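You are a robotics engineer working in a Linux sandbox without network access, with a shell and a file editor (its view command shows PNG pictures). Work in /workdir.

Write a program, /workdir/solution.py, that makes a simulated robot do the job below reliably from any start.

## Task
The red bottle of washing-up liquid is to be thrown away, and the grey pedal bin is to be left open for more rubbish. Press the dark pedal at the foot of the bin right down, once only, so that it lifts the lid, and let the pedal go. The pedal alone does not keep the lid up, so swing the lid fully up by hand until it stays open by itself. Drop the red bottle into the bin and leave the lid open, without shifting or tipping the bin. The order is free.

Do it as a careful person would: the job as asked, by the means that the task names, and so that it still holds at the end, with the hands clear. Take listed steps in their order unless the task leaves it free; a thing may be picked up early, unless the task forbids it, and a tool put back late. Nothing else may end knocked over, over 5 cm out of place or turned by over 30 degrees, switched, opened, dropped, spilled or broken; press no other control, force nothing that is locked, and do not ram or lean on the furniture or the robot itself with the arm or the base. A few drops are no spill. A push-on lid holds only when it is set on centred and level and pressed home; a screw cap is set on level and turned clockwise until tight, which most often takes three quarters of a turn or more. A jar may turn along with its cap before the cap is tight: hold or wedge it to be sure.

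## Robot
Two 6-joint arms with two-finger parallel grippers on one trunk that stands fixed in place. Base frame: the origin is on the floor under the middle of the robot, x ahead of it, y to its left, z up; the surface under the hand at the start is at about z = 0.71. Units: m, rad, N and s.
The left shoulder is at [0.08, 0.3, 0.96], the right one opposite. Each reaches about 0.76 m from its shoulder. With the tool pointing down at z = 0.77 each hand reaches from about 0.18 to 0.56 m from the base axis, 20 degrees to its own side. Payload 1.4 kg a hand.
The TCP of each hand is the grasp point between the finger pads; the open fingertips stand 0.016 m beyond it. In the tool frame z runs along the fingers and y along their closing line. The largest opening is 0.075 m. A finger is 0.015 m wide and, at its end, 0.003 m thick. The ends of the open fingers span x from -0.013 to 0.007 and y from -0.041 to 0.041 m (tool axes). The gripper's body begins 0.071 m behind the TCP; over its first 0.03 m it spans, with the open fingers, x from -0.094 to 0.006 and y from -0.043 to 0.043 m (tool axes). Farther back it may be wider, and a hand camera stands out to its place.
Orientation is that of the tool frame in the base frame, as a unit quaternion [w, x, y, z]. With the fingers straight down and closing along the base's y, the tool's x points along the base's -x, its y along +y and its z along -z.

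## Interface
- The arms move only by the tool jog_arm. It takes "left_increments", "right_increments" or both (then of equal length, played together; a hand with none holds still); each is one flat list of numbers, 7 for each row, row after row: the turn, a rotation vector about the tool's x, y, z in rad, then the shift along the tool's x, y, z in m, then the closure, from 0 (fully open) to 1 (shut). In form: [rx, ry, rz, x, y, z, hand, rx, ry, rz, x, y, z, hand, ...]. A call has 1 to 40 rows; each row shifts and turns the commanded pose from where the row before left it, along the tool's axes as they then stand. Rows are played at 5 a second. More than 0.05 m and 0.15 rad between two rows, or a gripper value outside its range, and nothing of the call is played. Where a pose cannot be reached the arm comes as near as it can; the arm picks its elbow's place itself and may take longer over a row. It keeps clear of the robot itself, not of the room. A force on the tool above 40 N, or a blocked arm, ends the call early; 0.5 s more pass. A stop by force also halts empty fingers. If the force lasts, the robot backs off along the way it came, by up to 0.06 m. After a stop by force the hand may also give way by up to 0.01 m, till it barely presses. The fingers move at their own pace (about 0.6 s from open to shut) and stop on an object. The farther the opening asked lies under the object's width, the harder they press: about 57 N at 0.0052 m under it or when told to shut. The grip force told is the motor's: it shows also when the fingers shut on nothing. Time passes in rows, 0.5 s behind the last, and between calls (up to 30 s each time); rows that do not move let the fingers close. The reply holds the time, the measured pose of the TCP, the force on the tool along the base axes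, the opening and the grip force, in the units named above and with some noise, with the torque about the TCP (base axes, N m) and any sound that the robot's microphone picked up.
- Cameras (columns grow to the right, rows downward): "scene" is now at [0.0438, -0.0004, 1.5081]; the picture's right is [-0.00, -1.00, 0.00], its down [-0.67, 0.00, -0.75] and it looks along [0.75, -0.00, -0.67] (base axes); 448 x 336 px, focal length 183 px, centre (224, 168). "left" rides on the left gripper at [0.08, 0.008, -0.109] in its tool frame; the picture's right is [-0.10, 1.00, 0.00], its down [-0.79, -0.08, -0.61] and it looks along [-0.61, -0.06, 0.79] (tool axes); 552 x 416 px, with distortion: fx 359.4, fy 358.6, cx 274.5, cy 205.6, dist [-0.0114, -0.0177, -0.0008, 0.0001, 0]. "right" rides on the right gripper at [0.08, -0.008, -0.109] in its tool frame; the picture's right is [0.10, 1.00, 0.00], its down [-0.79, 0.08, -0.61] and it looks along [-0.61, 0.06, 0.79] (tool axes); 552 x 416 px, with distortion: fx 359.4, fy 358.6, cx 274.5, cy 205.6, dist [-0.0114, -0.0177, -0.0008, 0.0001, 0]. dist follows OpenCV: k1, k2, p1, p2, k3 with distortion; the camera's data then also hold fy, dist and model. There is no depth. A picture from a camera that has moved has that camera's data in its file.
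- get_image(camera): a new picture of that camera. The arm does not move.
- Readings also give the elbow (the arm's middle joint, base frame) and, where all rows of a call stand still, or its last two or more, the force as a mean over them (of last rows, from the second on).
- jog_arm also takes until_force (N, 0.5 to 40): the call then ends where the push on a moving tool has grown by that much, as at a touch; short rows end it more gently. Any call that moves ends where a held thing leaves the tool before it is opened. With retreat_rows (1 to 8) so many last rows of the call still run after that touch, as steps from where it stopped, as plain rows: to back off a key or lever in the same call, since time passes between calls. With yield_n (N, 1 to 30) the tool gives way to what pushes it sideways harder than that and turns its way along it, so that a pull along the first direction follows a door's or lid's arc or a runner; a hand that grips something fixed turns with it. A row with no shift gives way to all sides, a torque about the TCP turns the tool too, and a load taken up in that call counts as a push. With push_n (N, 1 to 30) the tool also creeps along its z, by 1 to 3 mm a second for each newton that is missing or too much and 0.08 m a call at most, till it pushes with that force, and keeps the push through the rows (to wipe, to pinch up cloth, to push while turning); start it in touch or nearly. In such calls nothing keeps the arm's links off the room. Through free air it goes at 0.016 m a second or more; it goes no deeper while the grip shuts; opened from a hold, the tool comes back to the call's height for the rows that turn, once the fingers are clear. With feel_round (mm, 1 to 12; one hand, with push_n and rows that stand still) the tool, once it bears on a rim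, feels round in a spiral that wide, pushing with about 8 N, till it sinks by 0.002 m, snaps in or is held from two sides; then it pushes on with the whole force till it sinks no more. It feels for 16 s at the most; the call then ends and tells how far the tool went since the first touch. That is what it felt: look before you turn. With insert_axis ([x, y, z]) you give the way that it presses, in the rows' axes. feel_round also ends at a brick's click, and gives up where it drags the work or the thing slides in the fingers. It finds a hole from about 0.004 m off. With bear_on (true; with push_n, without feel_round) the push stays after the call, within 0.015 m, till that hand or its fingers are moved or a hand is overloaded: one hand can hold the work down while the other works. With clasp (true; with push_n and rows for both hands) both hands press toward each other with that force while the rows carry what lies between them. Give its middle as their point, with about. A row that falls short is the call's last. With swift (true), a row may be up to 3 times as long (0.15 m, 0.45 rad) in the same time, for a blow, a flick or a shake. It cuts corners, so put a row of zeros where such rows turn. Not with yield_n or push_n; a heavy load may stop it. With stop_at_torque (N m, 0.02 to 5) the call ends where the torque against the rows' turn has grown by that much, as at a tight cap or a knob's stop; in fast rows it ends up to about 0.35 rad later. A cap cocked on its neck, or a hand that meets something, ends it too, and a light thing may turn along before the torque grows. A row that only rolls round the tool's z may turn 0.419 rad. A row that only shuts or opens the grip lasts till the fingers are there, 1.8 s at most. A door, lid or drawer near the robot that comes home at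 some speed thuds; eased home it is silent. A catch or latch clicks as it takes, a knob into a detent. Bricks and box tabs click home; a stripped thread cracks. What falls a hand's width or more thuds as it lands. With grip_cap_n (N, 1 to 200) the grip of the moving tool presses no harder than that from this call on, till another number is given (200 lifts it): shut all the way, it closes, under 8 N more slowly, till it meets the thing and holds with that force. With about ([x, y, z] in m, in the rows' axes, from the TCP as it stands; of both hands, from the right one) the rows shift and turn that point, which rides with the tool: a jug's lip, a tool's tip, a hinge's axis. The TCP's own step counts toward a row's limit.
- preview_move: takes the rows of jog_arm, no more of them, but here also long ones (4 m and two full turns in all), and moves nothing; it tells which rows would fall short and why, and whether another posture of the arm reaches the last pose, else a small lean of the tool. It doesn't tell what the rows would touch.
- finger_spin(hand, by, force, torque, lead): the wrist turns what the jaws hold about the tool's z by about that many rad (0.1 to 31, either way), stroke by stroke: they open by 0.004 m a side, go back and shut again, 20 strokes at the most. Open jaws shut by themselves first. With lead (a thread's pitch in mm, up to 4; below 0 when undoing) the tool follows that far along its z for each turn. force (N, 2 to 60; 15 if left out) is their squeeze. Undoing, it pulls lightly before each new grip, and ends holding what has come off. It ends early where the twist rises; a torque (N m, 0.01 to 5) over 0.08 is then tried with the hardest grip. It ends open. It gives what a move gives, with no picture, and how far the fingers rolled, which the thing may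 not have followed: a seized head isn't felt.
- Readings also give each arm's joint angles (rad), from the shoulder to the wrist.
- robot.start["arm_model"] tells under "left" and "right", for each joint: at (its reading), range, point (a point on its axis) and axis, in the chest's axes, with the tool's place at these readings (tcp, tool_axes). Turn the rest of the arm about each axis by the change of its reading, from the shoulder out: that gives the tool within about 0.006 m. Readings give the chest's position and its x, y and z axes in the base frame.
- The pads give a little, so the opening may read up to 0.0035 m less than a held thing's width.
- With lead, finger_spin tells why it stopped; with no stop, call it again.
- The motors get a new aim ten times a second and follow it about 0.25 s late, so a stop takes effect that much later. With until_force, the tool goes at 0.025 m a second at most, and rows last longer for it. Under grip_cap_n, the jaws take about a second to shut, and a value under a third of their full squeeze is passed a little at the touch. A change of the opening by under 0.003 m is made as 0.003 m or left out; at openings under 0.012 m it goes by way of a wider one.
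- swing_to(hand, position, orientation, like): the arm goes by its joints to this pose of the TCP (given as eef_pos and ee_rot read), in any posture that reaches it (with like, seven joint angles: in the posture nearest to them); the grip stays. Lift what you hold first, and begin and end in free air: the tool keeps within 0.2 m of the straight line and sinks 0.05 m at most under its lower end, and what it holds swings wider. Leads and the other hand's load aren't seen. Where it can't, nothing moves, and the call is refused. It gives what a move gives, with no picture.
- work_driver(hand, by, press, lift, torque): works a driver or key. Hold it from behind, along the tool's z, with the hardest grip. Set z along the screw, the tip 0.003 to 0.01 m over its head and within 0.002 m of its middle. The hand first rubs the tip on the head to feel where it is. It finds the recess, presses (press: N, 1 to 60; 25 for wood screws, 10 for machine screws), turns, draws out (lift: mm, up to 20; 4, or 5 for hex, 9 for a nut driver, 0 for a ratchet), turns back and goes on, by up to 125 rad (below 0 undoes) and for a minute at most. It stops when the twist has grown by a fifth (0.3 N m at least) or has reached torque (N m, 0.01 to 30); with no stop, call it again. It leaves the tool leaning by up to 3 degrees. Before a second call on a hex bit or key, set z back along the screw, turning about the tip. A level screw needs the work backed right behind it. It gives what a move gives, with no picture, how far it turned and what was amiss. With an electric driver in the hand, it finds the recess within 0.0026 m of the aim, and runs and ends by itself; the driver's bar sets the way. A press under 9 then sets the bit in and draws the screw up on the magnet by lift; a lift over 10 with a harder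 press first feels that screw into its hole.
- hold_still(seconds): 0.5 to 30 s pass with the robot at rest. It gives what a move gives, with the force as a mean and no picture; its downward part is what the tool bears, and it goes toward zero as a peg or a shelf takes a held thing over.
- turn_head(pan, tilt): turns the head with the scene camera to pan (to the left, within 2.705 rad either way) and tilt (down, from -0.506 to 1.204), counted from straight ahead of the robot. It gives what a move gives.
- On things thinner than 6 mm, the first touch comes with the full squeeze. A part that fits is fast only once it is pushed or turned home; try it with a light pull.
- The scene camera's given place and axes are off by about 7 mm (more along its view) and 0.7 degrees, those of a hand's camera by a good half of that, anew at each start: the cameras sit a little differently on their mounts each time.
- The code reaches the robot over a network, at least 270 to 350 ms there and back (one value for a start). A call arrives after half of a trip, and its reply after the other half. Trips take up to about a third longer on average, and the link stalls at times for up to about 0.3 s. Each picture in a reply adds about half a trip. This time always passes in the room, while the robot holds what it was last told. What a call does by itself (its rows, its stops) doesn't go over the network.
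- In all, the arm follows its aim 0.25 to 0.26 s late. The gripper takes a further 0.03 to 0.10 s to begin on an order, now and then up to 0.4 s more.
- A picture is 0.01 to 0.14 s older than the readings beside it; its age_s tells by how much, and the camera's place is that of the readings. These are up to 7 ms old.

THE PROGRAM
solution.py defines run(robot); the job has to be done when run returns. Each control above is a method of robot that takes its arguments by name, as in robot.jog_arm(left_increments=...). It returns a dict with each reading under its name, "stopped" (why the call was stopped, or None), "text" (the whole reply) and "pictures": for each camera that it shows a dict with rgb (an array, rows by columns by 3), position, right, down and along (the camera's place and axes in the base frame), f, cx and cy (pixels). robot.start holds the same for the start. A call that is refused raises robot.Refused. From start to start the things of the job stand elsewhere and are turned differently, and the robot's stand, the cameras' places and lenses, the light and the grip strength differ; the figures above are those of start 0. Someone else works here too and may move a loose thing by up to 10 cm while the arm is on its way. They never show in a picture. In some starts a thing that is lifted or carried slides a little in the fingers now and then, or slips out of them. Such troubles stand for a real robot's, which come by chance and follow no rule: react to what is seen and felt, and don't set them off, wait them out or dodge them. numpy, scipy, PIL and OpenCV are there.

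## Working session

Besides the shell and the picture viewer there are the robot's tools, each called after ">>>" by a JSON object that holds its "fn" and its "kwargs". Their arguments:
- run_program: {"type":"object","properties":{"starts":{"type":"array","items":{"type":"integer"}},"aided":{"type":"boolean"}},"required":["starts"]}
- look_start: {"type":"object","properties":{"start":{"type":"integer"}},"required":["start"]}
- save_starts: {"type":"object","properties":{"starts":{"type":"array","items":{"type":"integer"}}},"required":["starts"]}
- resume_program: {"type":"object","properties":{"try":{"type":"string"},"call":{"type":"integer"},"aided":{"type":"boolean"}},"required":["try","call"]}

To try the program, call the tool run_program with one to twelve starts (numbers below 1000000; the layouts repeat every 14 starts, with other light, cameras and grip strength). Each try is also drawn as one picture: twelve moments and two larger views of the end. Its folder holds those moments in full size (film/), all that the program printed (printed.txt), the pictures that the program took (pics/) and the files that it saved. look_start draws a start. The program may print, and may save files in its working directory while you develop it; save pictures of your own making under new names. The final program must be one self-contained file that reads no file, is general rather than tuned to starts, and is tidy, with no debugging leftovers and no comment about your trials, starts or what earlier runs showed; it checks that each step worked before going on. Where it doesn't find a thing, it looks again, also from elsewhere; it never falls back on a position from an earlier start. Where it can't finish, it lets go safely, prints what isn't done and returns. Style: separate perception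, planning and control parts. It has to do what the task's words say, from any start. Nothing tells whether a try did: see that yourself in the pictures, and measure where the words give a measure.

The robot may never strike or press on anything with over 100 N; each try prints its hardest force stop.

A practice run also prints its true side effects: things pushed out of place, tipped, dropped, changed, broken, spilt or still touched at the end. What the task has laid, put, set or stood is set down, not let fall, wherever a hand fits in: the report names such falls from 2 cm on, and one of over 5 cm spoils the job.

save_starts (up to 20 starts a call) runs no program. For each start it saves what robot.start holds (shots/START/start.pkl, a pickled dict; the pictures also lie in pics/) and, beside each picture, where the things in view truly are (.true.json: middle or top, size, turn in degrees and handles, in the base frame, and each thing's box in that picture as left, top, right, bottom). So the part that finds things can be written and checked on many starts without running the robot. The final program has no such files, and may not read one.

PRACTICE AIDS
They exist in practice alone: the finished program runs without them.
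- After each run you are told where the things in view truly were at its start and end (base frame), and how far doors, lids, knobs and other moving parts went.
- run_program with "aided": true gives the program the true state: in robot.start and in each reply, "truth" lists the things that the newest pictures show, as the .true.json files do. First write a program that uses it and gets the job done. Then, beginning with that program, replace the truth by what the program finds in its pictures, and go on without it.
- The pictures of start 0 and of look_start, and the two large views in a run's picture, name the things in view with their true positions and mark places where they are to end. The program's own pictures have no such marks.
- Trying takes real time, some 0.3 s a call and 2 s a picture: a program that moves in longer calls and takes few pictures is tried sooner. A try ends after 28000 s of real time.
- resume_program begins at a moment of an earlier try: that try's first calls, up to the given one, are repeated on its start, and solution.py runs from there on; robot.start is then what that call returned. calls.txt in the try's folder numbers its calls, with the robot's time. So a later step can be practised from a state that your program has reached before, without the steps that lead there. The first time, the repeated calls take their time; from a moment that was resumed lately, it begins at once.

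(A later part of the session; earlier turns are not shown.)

```bash
cd /workdir && sed -n 1,520p solution.py
```

```text
"""Throw the red bottle into the pedal bin and leave the lid open.

One hand holds the pedal down while the other swings the lid fully up. Then the
bottle is taken by its neck, lowered into the bin and let go.

The file has four parts: the shapes of the things, perception (pictures to
places), planning (places to clear arm paths) and control (the steps of the job,
each with its check). Units are m, rad, N and s, in the robot's base frame.
"""
from dataclasses import astuple, dataclass, replace
from itertools import islice, product

import cv2
import numpy as np
from scipy import ndimage
from scipy.spatial import cKDTree, distance
from scipy.spatial.transform import Rotation, Slerp

rad = np.radians
UP = np.array([0.0, 0.0, 1.0])


class Unfinished(Exception):
    """A step of the job could not be done."""


def turn_about(axis, angle):
    """Rotation matrices about base axis 0, 1 or 2, for an array of angles."""
    angle = np.asarray(angle, float)
    i, j = (axis + 1) % 3, (axis + 2) % 3
    out = np.zeros(angle.shape + (3, 3))
    out[..., axis, axis] = 1.0
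    out[..., i, i] = out[..., j, j] = np.cos(angle)
    out[..., j, i] = np.sin(angle)
    out[..., i, j] = -np.sin(angle)
    return out


def rotation_vector(matrix):
    return Rotation.from_matrix(matrix).as_rotvec()


def rotation_matrix(vector):
    return Rotation.from_rotvec(vector).as_matrix()


def length(vectors):
    return np.linalg.norm(vectors, axis=-1)


def unit(vectors):
    return vectors / length(vectors)[..., None]


def grid(*axes):
    """Every combination of the given values, one array for each axis."""
    return np.array(list(product(*axes)), float).T


# ------------------------------------------------------------------ shapes

DESK_Z = 0.71

BIN_RADIUS = 0.125
RIM_Z = DESK_Z + 0.345
HINGE = np.array([0.125, 0.0, DESK_Z + 0.349])          # in the bin's axes
LID_RADIUS = 0.126
LID_THICKNESS = 0.032
LID_BY_PEDAL = rad(68)                                  # as far as the pedal lifts the lid
LID_OPEN = rad(94)
PEDAL_MIDDLE = np.array([-0.151, 0.0, DESK_Z + 0.043])  # of its top, in the bin's axes
PEDAL_TRAVEL = 0.028

COLLAR_MIDDLE = 0.202                                   # over the bottle's foot
COLLAR_WIDTH = 0.031
BOTTLE_THICKNESS = 0.05
FOOT_EDGE = np.array([0.025, 0.0, 0.003])               # what the bottle tips about, in its own axes


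@dataclass(frozen=True)
class Bin:
    """The bin's place. Its own x runs from the pedal to the hinge."""
    x: float
    y: float
    yaw: float
    lid: float

    @property
    def axes(self):
        return turn_about(2, self.yaw)

    @property
    def lid_axes(self):
        return self.axes @ turn_about(1, self.lid)

    def point(self, local):
        return np.asarray(local) @ self.axes.T + [self.x, self.y, 0.0]

    def lid_point(self, local):
        """A point given from the hinge, in the axes of the shut lid."""
        return np.asarray(local) @ self.lid_axes.T + self.point(HINGE)


@dataclass(frozen=True)
class Bottle:
    """The bottle's place: the middle of its collar, where its flat side faces, and how far it is tipped that way."""
    x: float
    y: float
    z: float
    yaw: float
    tilt: float

    @classmethod
    def on_desk(cls, x, y, yaw, tilt):
        return cls(x, y, DESK_Z + COLLAR_MIDDLE * np.cos(tilt) + BOTTLE_THICKNESS / 2 * np.sin(tilt), yaw, tilt)

    @property
    def collar(self):
        return np.array([self.x, self.y, self.z])

    @property
    def axes(self):
        return turn_about(2, self.yaw) @ turn_about(1, self.tilt)

    @property
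    def upright(self):
        return abs(self.tilt) < rad(30)

    def point(self, local):
        """A point given from the middle of the bottle's foot."""
        return (np.asarray(local) - COLLAR_MIDDLE * UP) @ self.axes.T + self.collar


def rings(*profile):
    """Points on level circles about the z axis, each given as (radius, height); a pair of radii gives an oval."""
    around = turn_about(2, np.linspace(0, 2 * np.pi, 40, endpoint=False))[:, :2, 0]
    return np.vstack([np.column_stack([around * radius, np.full(40, height)]) for radius, height in profile])


def slab(x, y, z, rounding):
    """Points on a box with rounded upright edges that spans the ranges x, -y to y, and z."""
    corners = product((x[0] + rounding, x[1] - rounding), (rounding - y, y - rounding), z)
    return np.vstack([rings((rounding, 0.0))[::5] + corner for corner in corners])


# The convex parts whose outlines the cameras see.
PEDAL = slab((-0.024, 0.024), 0.046, (-0.009, 0.0), 0.012) + PEDAL_MIDDLE
LID = rings((LID_RADIUS, 0.001), (LID_RADIUS, 0.0055), (0.112, 0.018), (0.06, 0.03)) - [0.123, 0.0, 0.0]
TAB = slab((-0.2675, -0.245), 0.0345, (0.001, 0.008), 0.004)
RIM = rings((0.123, RIM_Z - 0.011), (0.123, RIM_Z))
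WALL = rings(*[(0.122, DESK_Z + height) for height in (0.02, 0.07, 0.12, 0.334)])
FOOT = rings((BIN_RADIUS, DESK_Z), (BIN_RADIUS, DESK_Z + 0.02))

NOZZLE = rings((0.0098, 0.209), (0.0098, 0.222), (0.0077, 0.225))
COLLAR = rings((COLLAR_WIDTH / 2, 0.195), (COLLAR_WIDTH / 2, 0.209))
SHOULDER = rings((0.0113, 0.1945), ((0.0162, 0.0194), 0.175), ((0.022, 0.032), 0.15), ((0.025, 0.039), 0.125),
                 ((0.021, 0.033), 0.085))
BELLY = rings(((0.021, 0.033), 0.085), ((0.025, 0.04), 0.02), ((0.022, 0.037), 0.0))
BOTTLE = (NOZZLE, COLLAR, SHOULDER, BELLY)


# -------------------------------------------------------------- perception

class View:
    """One picture, with its camera and its edges.

    The camera is not quite where it is said to be. Its error is a shift and a turn about a pivot: the
    camera itself on the head, the wrist on a hand. It is expected within doubt of the given error.
    """
    TURN_COST = 6.0     # what an edge's wrong direction counts as, in grains for each radian

    def __init__(self, picture, error=None, wrist=None):
        self.position = np.array(picture["position"])
        self.axes = np.array([picture[name] for name in ("right", "down", "along")])
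        self.focal = np.array([picture["f"], picture.get("fy", picture["f"])])
        self.centre = np.array([picture["cx"], picture["cy"]]) - 0.5
        self.size = picture["rgb"].shape[1::-1]
        self.error = np.zeros(6) if error is None else error
        if wrist is None:
            self.pivot, self.grain = self.position, 1.0
            self.doubt = np.repeat([0.006, rad(0.35)], 3) * (1.0 if error is None else 0.15)
        else:
            self.pivot, self.grain, self.doubt = wrist, 2.0, np.repeat([0.008, rad(2.5)], 3)

        lens = np.vstack([np.column_stack([np.diag(self.focal), self.centre]), UP])
        maps = cv2.initUndistortRectifyMap(lens, np.array(picture.get("dist", np.zeros(5))), None, lens,
                                           self.size, cv2.CV_32FC1)
        self.rgb = cv2.remap(picture["rgb"].astype(np.float32), *maps, cv2.INTER_LINEAR,
                             borderMode=cv2.BORDER_REPLICATE)
        red, green, blue = np.log(np.moveaxis(self.rgb, -1, 0) + 8)
        redness, blueness = (ndimage.gaussian_filter(channel - green, 0.6 * self.grain) for channel in (red, blue))
        self.grey = np.hypot(redness, blueness) < 0.22
        self.scarlet = (redness > 0.8) & (blueness < 0) & (blueness > -0.5 * redness)

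        # An outline round a grey thing runs where the redness rises outwards; other edges must be stronger.
        bright = find_edges(0.3 * red + 0.5 * green + 0.2 * blue, 0.7 * self.grain, 0.2)
        coloured = find_edges(red - green, 1.2 * self.grain, 0.07)
        self.edges = np.vstack([bright, bright * [1, 1, -1, -1, 1], coloured, coloured * [1, 1, -1, -1, 3]])
        self.tree = cKDTree(self.keys(self.edges[:, :2], self.edges[:, 2:4], self.edges[:, 4]))

    def keys(self, pixels, normals, faintness):
        return np.column_stack([pixels / self.grain, self.TURN_COST * normals, faintness])

    def nearest_edges(self, pixels, normals, reach):
        """For each outline point, the edge that suits it best, and how well (0 to 1)."""
        keys = self.keys(pixels, normals, np.zeros(len(pixels)))
        misfit, index = self.tree.query(keys, distance_upper_bound=3 * reach)
        return self.edges[np.minimum(index, len(self.edges) - 1), :2], np.exp(-0.5 * (misfit / reach) ** 2)

    def project(self, points, error):
        moved = (points - self.pivot - error[:3]) @ rotation_matrix(error[3:]) + self.pivot
        local = (moved - self.position) @ self.axes.T
        return self.centre + self.focal * local[..., :2] / np.maximum(local[..., 2:], 0.02)

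    def shows(self, pixels):
        return np.all((pixels > 2) & (pixels < np.subtract(self.size, 3)), -1)

    def share(self, mask, points):
        """The share of the points that show within a mask."""
        pixels = self.project(points, self.error)
        columns, rows = np.rint(pixels[self.shows(pixels)]).astype(int).T
        return mask[rows, columns].sum() / len(points)

    def point_at(self, pixel, z):
        """About where the ray through a pixel meets a level plane."""
        ray = rotation_matrix(self.error[3:]) @ (np.append((pixel - self.centre) / self.focal, 1.0) @ self.axes)
        return self.position + ray * (z - self.position[2]) / ray[2]


def find_edges(channel, blur, clear_step):
    """Rows (x, y, uphill x, uphill y, faintness) for the edges of a channel; a clear step has faintness 1."""
    dx, dy = (ndimage.gaussian_filter(channel, blur, order) for order in ((0, 1), (1, 0)))
    step = np.hypot(dx, dy) * blur * np.sqrt(2 * np.pi)
    rows, columns = np.nonzero(step > clear_step / 4)
    pixels, normals = np.column_stack([columns, rows]), unit(np.column_stack([dx[rows, columns], dy[rows, columns]]))
    before, here, after = (ndimage.map_coordinates(step, (pixels + way * normals).T[::-1], order=1, mode="nearest")
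                           for way in (-1, 0, 1))
    offset = 0.5 * (after - before) / np.maximum(2 * here - before - after, 1e-9)
    edges = np.column_stack([pixels + offset[:, None] * normals, normals, clear_step / here])
    return edges[here > np.maximum(before, after)]


class Outline:
    """Evenly spaced points on what a view shows of the outlines of convex parts, given nearest first."""

    def __init__(self, view, parts, error):
        corners = view.project(np.vstack(parts), error)
        pieces, nearer, first = [], [], 0
        for number, part in enumerate(parts):
            hull = cv2.convexHull(corners[first:first + len(part)].astype(np.float32), returnPoints=False)[:, 0]
            ends = first + np.append(hull, hull[0])
            first += len(part)
            sides = np.diff(corners[ends], axis=0)
            outward = unit(sides + 1e-9)[:, ::-1] * [1, -1]
            marks = np.append(0.0, np.cumsum(length(sides)))
            side, share = np.divmod(np.interp(np.arange(0, marks[-1], 2 * view.grain), marks, range(len(ends))), 1)
            side = side.astype(int)
            pixels = corners[ends[side]] + share[:, None] * sides[side]
            seen = view.shows(pixels)
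            for normals, levels in nearer:
                seen &= (pixels @ normals.T - levels).max(-1) > view.grain
            nearer.append((outward, (corners[ends[:-1]] * outward).sum(-1)))
            pieces.append([item[seen] for item in (ends[side], ends[side + 1], share, pixels, outward[side],
                                                   np.full(len(side), number))])
        self.start, self.end, self.share, self.pixels, self.normals, self.part = map(np.concatenate, zip(*pieces))

    def moved(self, corners):
        return corners[self.start] + self.share[:, None] * (corners[self.end] - corners[self.start])


@dataclass(frozen=True)
class Fit:
    """A shape's figures and the camera's error that lay its outline on a view's edges, and how well."""
    figures: np.ndarray
    error: np.ndarray
    score: float
    matched: np.ndarray     # for each part, the share of its outline that lies on edges


def fit_shape(view, shape, guess, spread, trials=None, tries=6):
    """Fit shape(*figures), a list of convex parts, to a view.

    The figures are expected within spread of guess. The fit begins from the best few of the trial
    figures; without any, figures and camera errors are drawn from what is expected.
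    """
    expected, spread = np.append(guess, view.error), np.append(spread, view.doubt)
    if trials is None:
        states = expected + spread * np.random.default_rng(0).normal(size=(1500, len(spread)))
    else:
        states = np.array([np.append(figures, view.error) for figures in trials])

    def match(state, reach):
        outline = Outline(view, shape(*state[:-6]), state[-6:])
        return outline, *view.nearest_edges(outline.pixels, outline.normals, reach)

    def refine(state):
        for reach in (5.0, 4.0, 3.0, 3.0, 2.0, 2.0, 1.5, 1.5, 1.5):
            outline, edges, weights = match(state, reach)
            nudged = [outline.moved(view.project(np.vstack(shape(*other[:-6])), other[-6:]))
                      for other in state + 1e-3 * np.diag(spread)]
            slopes = ((nudged - outline.pixels) * outline.normals).sum(-1) / 1e-3 / view.grain
            misses = ((edges - outline.pixels) * outline.normals).sum(-1) / view.grain
            weighted = 2 * slopes * weights / reach ** 2
            state = state + spread * np.linalg.solve(weighted @ slopes.T + np.eye(len(state)),
                                                     weighted @ misses - (state - expected) / spread)
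        outline, _, weights = match(state, 1.5)
        sums, counts = (np.bincount(outline.part, each, len(shape(*guess))) for each in (weights, None))
        score = (weights - 0.2).sum() - 0.5 * np.sum(((state - expected) / spread) ** 2)
        return Fit(state[:-6], state[-6:], score, sums / np.maximum(counts, 5))

    rough = [(match(state, 3.0)[2] - 0.5).sum() for state in states]
    return max(map(refine, states[np.argsort(rough)[-tries:]]), key=lambda fit: fit.score)


def bin_parts(*figures):
    bin_ = Bin(*figures)
    return [bin_.point(PEDAL), bin_.lid_point(LID), bin_.lid_point(TAB), *map(bin_.point, (RIM, WALL, FOOT))]


def find_bin(view, yaw, lid):
    """Search the desk in the head's view. Gives the bin and the camera's error, or None."""
    core = rings(*[(0.1, DESK_Z + height) for height in (0.05, 0.15, 0.25, 0.34)])[::4]
    places = grid(np.arange(0.3, 0.9, 0.01), np.arange(-0.5, 0.5, 0.01)).T
    places = [(x, y) for x, y in places if view.share(view.grey, core + [x, y, 0.0]) > 0.8]
    if not places:
        return None
    x, y = fit_shape(view, lambda x, y: bin_parts(x, y, yaw, lid)[1:], (0.5, 0.0), (0.5, 0.5), places).figures
    turns = [(x, y, yaw + turn) for turn in rad(np.arange(-80, 81, 8))]
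    fit = fit_shape(view, lambda *place: bin_parts(*place, lid), (x, y, yaw), (0.05, 0.05, 2.0), turns, len(turns))
    pedal, lid_seen, _, _, wall, _ = fit.matched
    return (Bin(*fit.figures, lid), fit.error) if pedal > 0.42 and lid_seen > 0.6 and wall > 0.6 else None


def find_bin_again(view, bin_):
    """Find the bin near its last place, also where an arm hides a part of it. Gives it, or None."""
    steps = np.arange(-0.12, 0.121, 0.01)
    last = astuple(bin_)[:3]
    trials = grid(steps, steps, [0.0]).T + last
    fit = fit_shape(view, lambda *place: bin_parts(*place, bin_.lid)[1:], last, (0.05, 0.05, rad(5)), trials)
    return Bin(*fit.figures, bin_.lid) if fit.matched[0] > 0.35 else None


def find_lid(view, bin_):
    """How far the lid stands open in the head's view, or None."""
    def shape(*figures):
        return bin_parts(*figures)[1:]

    trials = [astuple(replace(bin_, lid=angle)) for angle in rad(np.arange(0, 101, 2))]
    fit = fit_shape(view, shape, astuple(bin_), (0.001, 0.001, rad(1), 2.0), trials, tries=4)
    return fit.figures[3] if fit.matched[0] > 0.35 else None


def find_pedal(view, bin_):
    """Find the pedal in a hand's view. Gives the hand's error, or None."""
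    def shape(*place):
        return [Bin(*place, 0.0).point(part) for part in (PEDAL, WALL, FOOT)]

    fit = fit_shape(view, shape, astuple(bin_)[:3], (0.001, 0.001, rad(1)), tries=10)
    pedal, wall, _ = fit.matched
    return fit.error if pedal > 0.35 and wall > 0.4 else None


def fit_bottle(view, parts, guess, place_spread, yaw_spread, trials=None):
    """Fit these parts of the bottle, listed from the top down. The fit's shares are in that order, too."""
    way = 1 if (view.position - guess.collar) @ guess.axes[:, 2] > 0 else -1

    def shape(*figures):
        return [Bottle(*figures).point(part) for part in parts[::way]]

    spread = (place_spread, place_spread, 0.001, yaw_spread, rad(1))
    fit = fit_shape(view, shape, astuple(guess), spread, trials and list(map(astuple, trials)), tries=10)
    return replace(fit, matched=fit.matched[::way])


def bottle_trials(view, pixel, tilt):
    """Places for a bottle with this tilt that put its red shoulder near a pixel."""
    shoulder = view.point_at(pixel, Bottle.on_desk(0.0, 0.0, 0.0, tilt).point(0.135 * UP)[2])
    if tilt == 0:
        steps = product(np.arange(-0.05, 0.051, 0.01), np.arange(-0.05, 0.051, 0.01), rad(np.arange(0, 180, 45)))
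    else:
        steps = product(np.arange(0.03, 0.14, 0.01), (-0.01, 0.0, 0.01), rad(np.arange(0, 360, 10)))
    trials = [Bottle.on_desk(*(shoulder + turn_about(2, yaw) @ (along, across, 0.0))[:2], yaw, tilt)
              for along, across, yaw in steps]
    red_core = rings((0.008, 0.12), (0.008, 0.135), (0.008, 0.15))[::10]
    return [bottle for bottle in trials if view.share(view.scarlet, bottle.point(red_core)) > 0.6]


def find_bottle(view, bin_):
    """Search a view for the bottle, standing or lying on the desk, not in the bin. Gives it, or None."""
    opening = cv2.convexHull(np.rint(view.project(bin_.point(RIM), view.error)).astype(np.int32))
    blobs, count = ndimage.label(cv2.fillConvexPoly(view.scarlet.astype(np.uint8), opening, 0))
    sizes = np.bincount(blobs.ravel())
    largest = sorted(range(1, count + 1), key=lambda blob: -sizes[blob])[:3]

    fits = []
    for blob, tilt in product(largest, (0.0, np.pi / 2)):
        trials = bottle_trials(view, np.array(ndimage.center_of_mass(blobs == blob))[::-1], tilt)
        if trials:
            fits.append(fit_bottle(view, BOTTLE, trials[len(trials) // 2], 0.1, 3.0, trials))
    best = max(fits, key=lambda fit: fit.score, default=None)
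    if best is None or best.score < 15:
        return None
    _, collar, shoulder, belly = best.matched
    return Bottle(*best.figures) if shoulder > 0.45 and (collar > 0.45 or belly > 0.65) else None


def find_bottle_near(view, bottle):
    """Find the bottle in a hand's near view: the top of a standing one, the whole of a fallen one.

    Gives the bottle and the hand's error, or None.
    """
    if bottle.upright:
        fit = fit_bottle(view, BOTTLE[:3], bottle, 0.015, rad(20))
        seen = fit.matched[2] > 0.45 and fit.matched.mean() > 0.6
    else:
        fit = fit_bottle(view, BOTTLE, bottle, 0.015, rad(4))
        seen = fit.matched[2] > 0.45 and fit.matched[2] + fit.matched[[0, 1, 3]].max() > 0.95
    return (Bottle(*fit.figures), fit.error) if seen else None


# ---------------------------------------------------------------- planning

LEVEL_TOOL = np.array([[0.0, 0.0, 1.0], [0.0, 1.0, 0.0], [-1.0, 0.0, 0.0]])
FINGERTIP = np.array([0.0, 0.0, 0.016])             # in the tool's axes
FULL_OPENING = 0.075


def tool_axes(heading, pitch, roll=0.0):
    """The tool's axes; pitch is 0 with level fingers and a right angle with them down."""
    return turn_about(2, heading) @ turn_about(1, pitch) @ LEVEL_TOOL @ turn_about(2, roll)


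def heading_of(tool):
    """The heading of a tool whose closing line is about level."""
    return np.arctan2(-tool[..., 0, 1], tool[..., 1, 1])


def hand_balls(opening):
    """Balls (x, y, z, radius) that cover the hand, in the tool's axes; the fingertips come first."""
    gap = opening / 2
    tips = [(0.0, s * (gap + 0.002), z, 0.006) for z in (0.010, -0.005) for s in (-1, 1)]
    fingers = [(x, s * (gap + y), z, r) for x, y, z, r in (
        (-0.018, 0.004, -0.008, 0.007), (-0.002, 0.006, -0.026, 0.009), (-0.032, 0.007, -0.024, 0.009),
        (-0.003, 0.014, -0.050, 0.012), (-0.032, 0.014, -0.048, 0.012), (-0.055, 0.012, -0.044, 0.012),
        (-0.086, 0.015, -0.060, 0.012)) for s in (-1, 1)]
    slide = [(x, y, -0.072, 0.014) for x in (-0.005, -0.044, -0.083) for y in (-0.033, 0.0, 0.033)]
    motors = [(-0.044, 0.0, z, 0.033) for z in (-0.10, -0.13, -0.16, -0.19)]
    camera = [(0.015, 0.0, -0.125, 0.012), (0.05, 0.0, -0.125, 0.012), (0.089, 0.0, -0.121, 0.028)]
    return np.array(tips + fingers + slide + motors + camera)


FINGERTIPS, FINGERS = slice(0, 10), slice(0, 18)    # of those balls


class ArmModel:
    """Closed-form kinematics of one arm, for arrays of postures.

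    A posture is (heading, shoulder, elbow, wrist pitch, wrist yaw, roll).
    """
    SHOULDER_OUT, UPPER_ARM, FOREARM, FOREARM_RISE, WRIST = 0.02, 0.264, 0.245, 0.06, 0.0739
    TCP_FROM_WRIST = np.array([0.044, 0.0, 0.1664])
    STIFFNESS = np.array([80.0, 80.0, 80.0, 10.0, 10.0, 10.0])      # N m / rad
    LEAST_BEND = 0.2

    def __init__(self, start, side):
        model = start["arm_model"][side]
        points = np.array(model["point"]) + start["chest position"]
        self.side = side
        self.base = np.array([points[0, 0], points[0, 1], points[1, 2]])
        limits = np.array(model["range"])[[0, 1, 3, 4, 5, 6]]
        limits[0] = -rad(100), rad(100)
        limits[4] -= np.pi / 2
        self.limits = limits

    def frames(self, posture):
        """The joints' places (shoulder, elbow, bend, wrist pitch, wrist yaw), the wrist's axes, the tool's."""
        heading, shoulder, elbow, pitch, yaw, roll = np.moveaxis(posture, -1, 0)
        plane = turn_about(2, heading)
        upper, fore, wrist = (plane @ turn_about(1, a - np.pi / 2)
                              for a in (shoulder, shoulder + elbow, shoulder + elbow + pitch))
        steps = [self.base + self.SHOULDER_OUT * plane[..., 0], self.UPPER_ARM * upper[..., 0],
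                 self.FOREARM_RISE * fore[..., 2], self.FOREARM * fore[..., 0], self.WRIST * wrist[..., 0]]
        tool = wrist @ turn_about(2, yaw) @ LEVEL_TOOL @ turn_about(2, roll)
        return np.cumsum(steps, axis=0), wrist, tool

    def pose(self, posture):
        joints, _, tool = self.frames(posture)
        return joints[-1] + tool @ self.TCP_FROM_WRIST, tool

    def posture(self, position, tool, least_bend=0.0):
        """The posture for a pose, and the angle that it has to spare (below 0: out of reach)."""
        wrist = position - tool @ self.TCP_FROM_WRIST - self.base
        heading = np.arctan2(wrist[..., 1], wrist[..., 0])
        local = turn_about(2, -heading) @ tool
        yaw = np.arcsin(np.clip(local[..., 1, 2], -1, 1))
        lean = np.pi / 2 + np.arctan2(-local[..., 2, 2], local[..., 0, 2])
        roll = np.arctan2(local[..., 1, 0], local[..., 1, 1])
        out = length(wrist[..., :2]) - self.SHOULDER_OUT - self.WRIST * np.sin(lean)
        high = wrist[..., 2] - self.WRIST * np.cos(lean)
        span, upper, fore = np.hypot(out, high), self.UPPER_ARM, np.hypot(self.FOREARM, self.FOREARM_RISE)
        bend = np.arccos(np.clip((span ** 2 - upper ** 2 - fore ** 2) / (2 * upper * fore), -1, np.cos(least_bend)))
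        shoulder = np.arctan2(out, high) - np.arctan2(fore * np.sin(bend), upper + fore * np.cos(bend))
        elbow = bend + np.arctan2(self.FOREARM_RISE, self.FOREARM)
        posture = np.stack([heading, shoulder, elbow, lean - shoulder - elbow, yaw, roll], -1)
        spare = np.minimum(posture - self.limits[:, 0], self.limits[:, 1] - posture).min(-1)
        stretch = bend - 0.15 - 10 * np.maximum(span - upper - fore, 0)
        return posture, np.minimum(spare, stretch)

    def within_reach(self, position, tool):
        """The nearest pose that the joints allow. The elbow stays bent: once straight, it may fold the wrong way."""
        posture = self.posture(position, tool, self.LEAST_BEND)[0]
        return self.pose(np.clip(posture, *(self.limits.T + [[0.02], [-0.02]])))

    def give(self, posture):
        """How far the soft joints turn for each newton that pushes the fingertips up."""
        position, tool = self.pose(posture[..., None, :] + 1e-4 * np.eye(7, 6))
        height = (position + tool @ FINGERTIP)[..., 2]
        levers = (height[..., :6] - height[..., 6:]) / 1e-4
        return levers / self.STIFFNESS
```

```bash
cd /workdir && sed -n 520,1000p solution.py
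```

```text
    def balls(self, posture, opening, hanging=None):
        """Middles and radii of balls that cover the hand, the arm and, last, what hangs from the hand.

        Those of a hanging thing are given from the TCP, in level axes with x ahead of the hand.
        """
        (shoulder, elbow, bend, pitch, yaw), wrist, tool = self.frames(posture)
        tcp = (yaw + tool @ self.TCP_FROM_WRIST)[..., None, :]
        links = [(yaw + 0.068 * wrist[..., 2], 0.042), (pitch, 0.048), (elbow, 0.062)]
        links += [(bend + t * (pitch - bend), 0.052 - 0.018 * t) for t in (0.05, 0.25, 0.45, 0.65, 0.85)]
        links += [(shoulder + t * (elbow - shoulder), 0.048) for t in (0.5, 0.75)]
        hand = hand_balls(opening)
        middles = [tcp + hand[:, :3] @ np.swapaxes(tool, -1, -2), np.stack([middle for middle, _ in links], -2)]
        radii = [hand[:, 3], [radius for _, radius in links]]
        if hanging is not None:
            middles.append(tcp + hanging[:, :3] @ turn_about(2, -heading_of(tool)))
            radii.append(hanging[:, 3])
        return np.concatenate(middles, -2), np.concatenate(radii)


def box_gap(*overs):
    """Signed distance to a box or a cylinder, from how far a point lies beyond each of its bounds."""
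    overs = np.stack(np.broadcast_arrays(*overs), -1)
    return length(np.maximum(overs, 0)) + np.minimum(overs.max(-1), 0)


@dataclass(frozen=True)
class Room:
    """What one arm has to keep clear of."""
    bin: Bin
    bottle: Bottle
    other_arm: tuple

    CLUTTER_Z = DESK_Z + 0.11       # the desk counts as bare only before the pedal and round the bottle

    def gaps(self, points):
        """For each obstacle, the points' signed distances to it."""
        z = points[..., 2]
        in_bin = (points - self.bin.point([0.0, 0.0, 0.0])) @ self.bin.axes
        in_lid = (points - self.bin.point(HINGE)) @ self.bin.lid_axes
        from_pedal = in_bin - PEDAL_MIDDLE
        from_disc = in_lid - [-HINGE[0], 0.0, LID_THICKNESS / 2 - 0.002]
        from_tab = np.abs(in_lid - [-0.262, 0.0, 0.002]) - [0.014, 0.037, 0.005]
        from_axis = length(in_bin[..., :2])
        bare = np.maximum(0.22 - length(from_pedal[..., :2]), BIN_RADIUS - from_axis)
        gaps = {
            "wall": box_gap(np.abs(from_axis - BIN_RADIUS + 0.005) - 0.005, z - RIM_Z),
            "lid": np.minimum(box_gap(length(from_disc[..., :2]) - LID_RADIUS,
                                      np.abs(from_disc[..., 2]) - LID_THICKNESS / 2),
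                              box_gap(*np.moveaxis(from_tab, -1, 0))),
            "pedal": box_gap(np.abs(from_pedal[..., 0]) - 0.028, np.abs(from_pedal[..., 1]) - 0.046,
                             from_pedal[..., 2]),
            "desk": z - DESK_Z,
            "trunk": np.minimum(box_gap(points[..., 0] - 0.15, z - 0.88),
                                box_gap(length(points[..., :2]) - 0.07, z - 1.6)),
        }
        middles, radii = self.other_arm
        flat = points.reshape(-1, 3)
        gaps["other arm"] = (distance.cdist(flat, middles) - radii).min(-1).reshape(z.shape) - 0.02
        if self.bottle is not None:
            balls = bottle_balls(self.bottle)
            gaps["bottle"] = (distance.cdist(flat, balls[:, :3]) - balls[:, 3]).min(-1).reshape(z.shape)
            bare = np.maximum(bare, (0.2 if self.bottle.upright else 0.4) - length((points - balls[2, :3])[..., :2]))
        gaps["clutter"] = box_gap(z - self.CLUTTER_Z, bare)
        return gaps

    def overhang(self, point):
        """How far a point lies beyond the part of the desk, round the bin, that is trusted to bear the bottle."""
        ahead, aside, _ = (point - self.bin.point(np.zeros(3))) @ self.bin.axes
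        return max(-0.245 - ahead, abs(aside) - 0.38, 0.0)


def bottle_balls(bottle):
    """Balls (x, y, z, radius) that cover the bottle: on its flat side, or standing and turned in any way."""
    heights, widths = np.array([(0.025, 0.043), (0.06, 0.042), (0.095, 0.042), (0.13, 0.042), (0.16, 0.033),
                                (0.185, 0.02), (0.205, 0.016), (0.217, 0.01)]).T
    radii, sides = (widths, [0]) if bottle.upright else (np.minimum(widths, 0.027), [-1, 1])
    balls = np.vstack([np.column_stack([0 * radii, side * (widths - radii), heights, radii]) for side in sides])
    return np.column_stack([bottle.point(balls[:, :3]), balls[:, 3]])


@dataclass(frozen=True)
class Planner:
    """Judges and finds poses and paths for one arm with a given opening and load."""
    model: ArmModel
    room: Room
    opening: float
    hanging: np.ndarray = None

    def with_lid(self, angle):
        return replace(self, room=replace(self.room, bin=replace(self.room.bin, lid=angle)))

    def with_bottle(self, bottle):
        return replace(self, room=replace(self.room, bottle=bottle))

    def clearance(self, postures, touching=None):
        """The least gap in each posture. Touching maps an obstacle to the balls that may meet it."""
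        middles, radii = self.model.balls(postures, self.opening, self.hanging)
        least = np.inf
        for name, gap in self.room.gaps(middles).items():
            gap = gap - radii
            if touching and name in touching:
                gap[..., touching[name]] = np.inf
            least = np.minimum(least, gap.min(-1))
        return least

    def merit(self, positions, tools, touching=None):
        """The clearance of each pose, cut down where a joint is near its limit."""
        postures, spare = self.model.posture(positions, tools)
        merit = 0.2 * (spare - 0.05)
        within = merit > 0
        if within.any():
            merit[within] = np.minimum(merit[within], self.clearance(postures[within], touching))
        return merit

    def path(self, start, goal, margin=0.04):
        """Postures from start to goal, straight if that is clear, else by one or two places between. Or None.

        Near the ends, the margin shrinks to the clearance that they have. A hand with a load stays level.
        """
        ends = np.array([start, goal])
        end_gaps = self.clearance(ends) - 0.003
        end_places = self.model.pose(ends)[0]

        def shortfall(routes, steps):
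            postures = route_postures(routes, steps)
            places, tools = self.model.pose(postures)
            away = length(places[..., None, :] - end_places)
            wanted = np.minimum(margin, (end_gaps + 0.25 * np.maximum(away - 0.01, 0)).min(-1))
            lack = wanted - self.clearance(postures)
            if self.hanging is not None:
                lack = np.maximum(lack, np.abs(tools[..., 2, 1]) - 0.15)
            return lack.max(-1)

        if shortfall(ends[None], 60)[0] <= 0:
            return route_postures(ends, 60)
        rng = np.random.default_rng(0)
        low, high = self.model.limits.T + [[0.1], [-0.1]]
        for spread in (0.15, 0.25, 0.35, 0.5, 0.5, 0.7, 0.7, 0.9):
            shares = np.sort(rng.uniform(0, 1, (250, 2, 1)), axis=1)
            offsets = spread * (rng.normal(size=(250, 1, 6)) + 0.5 * rng.normal(size=(250, 2, 6)))
            between = np.clip(start + shares * (goal - start) + offsets, low, high)
            routes = np.concatenate([np.tile(start, (250, 1, 1)), between, np.tile(goal, (250, 1, 1))], 1)
            routes = routes[shortfall(routes, 5) <= 0]
            for route in routes[np.argsort(length(np.diff(routes, axis=1)).sum(-1))]:
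                if shortfall(route[None], 30)[0] <= 0:
                    return route_postures(route, 30)
        return None


LEAST_MERIT = 0.012


def route_postures(routes, steps):
    """Evenly spaced postures along each leg of routes (..., corner, joint)."""
    shares = np.arange(1, steps + 1)[:, None] / steps
    legs = routes[..., :-1, None, :] + shares * np.diff(routes, axis=-2)[..., None, :]
    return np.concatenate([routes[..., :1, :], legs.reshape(routes.shape[:-2] + (-1, 6))], -2)


def bearing(model, point):
    away = point - model.base
    return np.arctan2(away[..., 1], away[..., 0])


def rest_pose(model):
    """Where a hand waits, clear of the desk and of the head's view."""
    return np.array([0.27, np.copysign(0.33, model.base[1]), 0.98]), tool_axes(0.0, rad(80))


def plan_retreat(planner, position, tool):
    """A place a short way back along the fingers and up."""
    back, rise = grid((0.0, 0.04, 0.08), (0.0, 0.04, 0.08))
    places = position - back[:, None] * tool[:, 2] + rise[:, None] * UP
    merit = planner.merit(places, np.tile(tool, (len(places), 1, 1)))
    return places[np.argmax(np.minimum(merit, 0.03) + 0.1 * back + 0.05 * rise)]


PRESS_POINT = PEDAL_MIDDLE + [-0.008, 0.0, 0.0]


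def plan_press(planner):
    """The tool's axes for pressing the pedal with the shut fingertips, and their merit."""
    bin_ = planner.room.bin
    point = bin_.point(PRESS_POINT)
    swing, pitch, roll = grid(rad(np.arange(-50, 51, 10)), rad(np.arange(40, 81, 5)), rad(np.arange(-90, 91, 15)))
    tools = tool_axes(bearing(planner.model, point) + swing, pitch, roll)
    touching = {"pedal": FINGERS, "desk": FINGERS}
    merit = np.min([planner.merit(point + rise * UP - tools @ FINGERTIP, tools, touching)
                    for rise in (0.05, 0.0, -PEDAL_TRAVEL)], 0)
    best = np.argmax(np.minimum(merit, 0.035) + 0.008 * pitch - 0.004 * np.abs(swing) - 0.002 * np.abs(roll))
    return tools[best], merit[best]


def plan_push(planner):
    """Where on the lid's underside the shut fingertips push it up, the tool's axes, and their merit."""
    bin_ = planner.room.bin
    reach, side, swing, pitch, roll = grid((0.17, 0.19, 0.21), (-0.05, -0.025, 0.0, 0.025, 0.05),
                                           rad(np.arange(-45, 46, 15)), rad([-30, -20, -10, 0]),
                                           rad([-50, -25, 0, 25, 50]))
    spots = np.column_stack([-reach, side, np.full_like(reach, -0.002)])
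    tools = tool_axes(bearing(planner.model, bin_.point(HINGE)) + swing, pitch, roll)
    merit = np.inf
    for lid, hand in ((LID_BY_PEDAL, LID_BY_PEDAL - rad(14)), (LID_BY_PEDAL,) * 2, (LID_OPEN,) * 2):
        tips = replace(bin_, lid=hand).lid_point(spots)
        merit = np.minimum(merit, planner.with_lid(lid).merit(tips - tools @ FINGERTIP, tools, {"lid": FINGERTIPS}))
    square = tools[:, :, 2] @ bin_.axes[:, 0]
    awkward = 0.05 * np.abs(side) + 0.003 * np.abs(roll) - 0.02 * square - 0.1 * reach
    best = np.argmax(np.minimum(merit, 0.025) - awkward)
    return spots[best], tools[best], merit[best]


@dataclass(frozen=True)
class Hold:
    """A place to grip the bottle."""
    height: float       # from its foot
    depth: float        # how far behind the TCP it is to lie in the fingers
    widths: tuple       # the least and the most that the shut fingers may read there
    stages: tuple       # how far short of it the hand stops after each of its looks


# The bottle is carried by its neck. Its body is too wide to drop out of the open fingers, so the waist serves
# only for dragging.
NECK = Hold(0.196, 0.004, (0.023, 0.039), (0.06, 0.03, 0.0, 0.0))
FALLEN_NECK = replace(NECK, height=0.2, widths=(0.023, 0.043))
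WAIST = Hold(0.075, 0.0, (0.06, 0.0745), (0.07, 0.05, 0.0))
STAND_OFF = 0.10
LIFT = 0.075 * UP


@dataclass(frozen=True)
class Move:
    """A fallen bottle's move: the edge of its foot slides by a step, and it turns and rises about that edge."""
    step: np.ndarray
    turn: float
    rise: float

    def of(self, bottle, share=1.0):
        turned = replace(bottle, yaw=bottle.yaw + share * self.turn, tilt=bottle.tilt - share * self.rise)
        collar = bottle.point(FOOT_EDGE) + share * self.step + turned.axes @ (COLLAR_MIDDLE * UP - FOOT_EDGE)
        return Bottle(*collar, turned.yaw, turned.tilt)

    def is_clear(self, room):
        """Whether the bottle stays off the bin on the way, and ends with its weight on the desk."""
        if room.overhang(self.of(room.bottle).point(WAIST.height * UP)) > 0:
            return False
        balls = np.vstack([bottle_balls(self.of(room.bottle, share)) for share in (0.3, 0.65, 1.0)])
        gaps = room.gaps(balls[:, :3])
        return np.all(np.minimum(gaps["wall"], gaps["pedal"]) > balls[:, 3])

    def hand_poses(self, bottle, hold, tools, count):
        """Places and axes along the move, for a hand that turns with the bottle."""
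        bottles = [self.of(bottle, share) for share in np.arange(1, count + 1) / count]
        turned = [each.axes @ bottle.axes.T @ tools for each in bottles]
        return np.array([grip_place(each, hold, axes) for each, axes in zip(bottles, turned)]), np.array(turned)


@dataclass(frozen=True)
class Grip:
    """A hold, the tool's axes for it, and the move that a fallen bottle is then to make."""
    hold: Hold
    tool: np.ndarray
    move: Move = None


def grip_place(bottle, hold, tools):
    """The hand's place at a hold, with the fingertips clear of the desk."""
    place = bottle.point(hold.height * UP) + tools @ (0.003, 0.0, hold.depth)
    return place + np.maximum(DESK_Z + 0.021 - place[..., 2:], 0) * UP


def approach_merit(planner, hold, tools):
    places = grip_place(planner.room.bottle, hold, tools)
    return np.minimum(*(planner.merit(places - back * tools[..., 2], tools, {"bottle": FINGERS, "desk": FINGERS})
                        for back in (STAND_OFF, 0.0)))


def holding_merit(planner, places, tools):
    return planner.merit(places, tools, {"bottle": slice(None), "desk": FINGERS})


def plan_lift(planner):
    """A grip that lifts the standing bottle clear of the desk, for an arm that reaches into the bin. Or None."""
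    bottle = planner.room.bottle
    swing, pitch = grid(rad(np.arange(-60, 61, 5)), rad(np.arange(0, 61, 5)))
    tools = tool_axes(bearing(planner.model, bottle.collar) + swing, pitch)
    merit = np.minimum(approach_merit(planner, NECK, tools),
                       holding_merit(planner, grip_place(bottle, NECK, tools) + LIFT, tools))
    best = np.argmax(np.minimum(merit, 0.035) - 0.01 * np.abs(pitch - rad(10)) - 0.015 * np.abs(swing))
    return Grip(NECK, tools[best]) if merit[best] > LEAST_MERIT and plan_drop(planner, bottle.collar) else None


def grips_for(planner, hold, tools, moves):
    """For each of these moves that there is room for, the grip with the most room, from among these axes."""
    merit = approach_merit(planner, hold, tools)
    tools, merit = tools[merit > LEAST_MERIT], merit[merit > LEAST_MERIT]
    for move in moves if len(tools) else ():
        if move.is_clear(planner.room):
            on_the_way = holding_merit(planner, *move.hand_poses(planner.room.bottle, hold, tools, 5)).min(0)
            least = np.minimum(merit, on_the_way)
            if least.max() > LEAST_MERIT:
                yield Grip(hold, tools[np.argmax(least)], move)


def slides(longest):
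    """Steps along the desk in all directions."""
    way, heading = grid(np.arange(0.04, longest + 0.01, 0.04), rad(np.arange(0, 360, 30)))
    return np.vstack([np.zeros(3), way[:, None] * turn_about(2, heading)[..., 0]])


def raising_tools(bottle):
    """The axes of a hand over a fallen bottle that will be about level once it has stood the bottle up."""
    return tool_axes(bottle.yaw, rad(np.arange(70, 101, 5)))


def plan_raise(planner):
    """A grip that stands a fallen bottle up, so that the hand then faces about away from its shoulder. Or None."""
    bottle = planner.room.bottle
    outward = bearing(planner.model, bottle.point(FOOT_EDGE)) - bottle.yaw
    turns = (outward + np.pi) % (2 * np.pi) - np.pi + rad(np.arange(-40, 41, 20))
    moves = [Move(step, turn, bottle.tilt) for step, turn in product(slides(0.2), turns)]
    moves.sort(key=lambda move: length(move.step) + 0.05 * abs(move.turn))
    return next(grips_for(planner, FALLEN_NECK, raising_tools(bottle), moves), None)


def plan_drag(planner):
    """A grip for the least drag that lays a fallen bottle where it can be stood up. Or None."""
    bottle = planner.room.bottle

    def neck_in_reach(move):
        after = move.of(bottle)
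        return approach_merit(planner.with_bottle(after), FALLEN_NECK, raising_tools(after)).max() > 2 * LEAST_MERIT

    turns = rad(np.arange(-100, 101, 20))
    moves = [Move(step, turn, 0.0) for step, turn in product(slides(0.28), turns) if turn or step.any()]
    moves = sorted(filter(neck_in_reach, moves), key=lambda move: length(move.step) + 0.1 * abs(move.turn))
    side, pitch = grid((0.0, np.pi), rad(np.arange(40, 101, 5)))
    for hold in (FALLEN_NECK, WAIST):
        for grip in grips_for(planner, hold, tool_axes(bottle.yaw + side, pitch), moves):
            if plan_raise(planner.with_bottle(grip.move.of(bottle))):
                return grip
    return None


def hanging_balls(*leans):
    """Balls that cover the held bottle, with its foot swung ahead by any of these angles."""
    return np.vstack([bottle_balls(Bottle(0.0, 0.0, 0.0, 0.0, -lean))[:6] for lean in leans])


# To reach over the bin the hand points up. The bottle leans along with it, until it swivels in the fingers.
CARRIED = hanging_balls(0.0, rad(22))
NOD = rad(12)                                       # the hand takes so much of that back on its way into the bin
LOWERED = hanging_balls(rad(-5), rad(10))


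def plan_drop(planner, source):
    """Three poses that bring the held bottle from its source into the bin: beside, over and in it. Or None."""
    model, planner = planner.model, replace(planner.with_bottle(None), opening=COLLAR_WIDTH)
    middle = planner.room.bin.point([0.0, 0.0, RIM_Z + COLLAR_MIDDLE])
    heading = bearing(model, middle)
    ahead = turn_about(2, heading)[:, 0]

    short, rise, pitch = grid(np.arange(0.03, 0.061, 0.005), (0.035, 0.045, 0.055), rad(np.arange(-25, 11, 2.5)))
    places, tools = middle - short[:, None] * ahead + rise[:, None] * UP, tool_axes(heading, pitch)
    spare = model.posture(places, tools)[1]
    best = np.argmax(np.minimum(spare, 0.3) - 4 * short + 4 * rise + 0.1 * pitch)
    over, middle, pitch = (places[best], tools[best]), middle + rise[best] * UP, pitch[best]
    if spare[best] < 0.05:
        return None

    away, round_ = grid(np.arange(0.22, 0.33, 0.02), rad(np.arange(-180, 180, 5)))
    places = middle + away[:, None] * turn_about(2, round_)[..., 0]
    tools = tool_axes(bearing(model, places), pitch)
    merit = np.min([replace(planner, hanging=CARRIED).merit(places + offset, tools)
                    for offset in (0.0, -0.1 * UP, 0.02 * tools[..., 2])], 0)
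    best = np.argmax(np.minimum(merit, 0.045) - 0.1 * length((places - source)[:, :2]))
    beside = places[best], tools[best]
    if merit[best] < 0.02:
        return None

    short, sink = grid((0.01, 0.02, 0.03), np.arange(0.08, 0.22, 0.01))
    places, tools = middle - short[:, None] * ahead - sink[:, None] * UP, tool_axes(heading, pitch + NOD + 0 * sink)
    merit = replace(planner, hanging=LOWERED).merit(places, tools)
    best = np.argmax(np.minimum(merit, 0.03) + 0.05 * sink - 0.03 * short)
    return (beside, over, (places[best], tools[best])) if merit[best] > 0.015 else None


# ----------------------------------------------------------------- control

OPEN, SHUT = 0.0, 1.0


class Head:
    """Looks with the head's camera."""
    GLANCES = ((0.0, 0.0), (0.25, 0.0), (-0.25, 0.0), (0.0, 0.2), (0.0, -0.2))

    def __init__(self, robot):
        self.robot = robot
        self.home = np.array(robot.start["head pan, tilt"])
        self.glance = self.GLANCES[0]
        self.error = None

    def look(self, glance=GLANCES[0]):
        if glance != self.glance:
            pan, tilt = map(float, self.home + glance)
            self.robot.turn_head(pan=pan, tilt=tilt)
            self.glance = glance
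        return View(self.robot.get_image(camera="scene")["pictures"]["scene"], self.error)

    def search(self, find, *clues):
        """What find makes of the view, or None. Where it finds nothing, the head turns and looks again."""
        for glance in self.GLANCES:
            found = find(self.look(glance), *clues)
            if found is not None:
                return found
        return None


class Arm:
    """Moves one arm.

    The hand truly lies an offset and a twist from where it is read; its camera shows by how much. The goal
    is the posture that the arm is truly to take. The joints are soft, so the aim that the robot is given
    lies beyond the goal: by what they give under the load, and by a trim learnt from the readings.
    """
    ROW_SHIFT, ROW_TURN, MOST_ROWS = 0.04, 0.13, 40
    MOST_MISS = 0.05
    MOST_TRIM = np.repeat([0.05, 0.15], 3)          # a shift and a turn, in the base's axes
    WRIST = np.array([0.0, 0.0, -0.2])              # in the tool's axes

    def __init__(self, robot, side):
        self.robot, self.side = robot, side
        self.model = ArmModel(robot.start, side)
        self.reading = robot.start
        self.closure = OPEN
        self.sounds = ""
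        self.offset, self.twist = np.zeros(3), np.eye(3)        # in the tool's axes, as read
        self.start_afresh(load=0.0)

    def stay(self, load):
        """Take the present posture as the goal. The load is the upward force on the fingertips."""
        self.goal, self.load, self.trim = self.posture, load, np.zeros(6)

    def start_afresh(self, load):
        """Where the robot has set its aim by itself: reckon that aim from the present posture."""
        self.stay(load)
        self.aim = self.aim_for(self.goal, load)

    def restate_aim(self):
        """In free air: give the robot the aim as a whole pose, so that both count the next steps from the same."""
        position, tool = self.aim
        x, y, z, w = Rotation.from_matrix(tool).as_quat().tolist()
        self.take_in(self.robot.swing_to(hand=self.side, position=position.tolist(), orientation=[w, x, y, z],
                                         like=list(self.reading[f"{self.side}_joint angles"])))

    def plain_aim(self, postures, loads):
        """The aim without the trim, and whether or not it is within reach."""
        positions, tools = self.model.pose(postures - loads * self.model.give(postures))
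        tools = tools @ self.twist.T
        return positions - tools @ self.offset, tools

    def aim_for(self, postures, loads):
        positions, tools = self.plain_aim(postures, loads)
        return self.model.within_reach(positions + self.trim[:3], rotation_matrix(self.trim[3:]) @ tools)

    @property
    def read_pose(self):
        w, x, y, z = self.reading[f"{self.side}_ee_rot"]
        return np.array(self.reading[f"{self.side}_eef_pos"]), Rotation.from_quat([x, y, z, w]).as_matrix()

    @property
    def pose(self):
        position, tool = self.read_pose
        return position + tool @ self.offset, tool @ self.twist

    @property
    def posture(self):
        return self.model.posture(*self.pose)[0]

    @property
    def tip(self):
```

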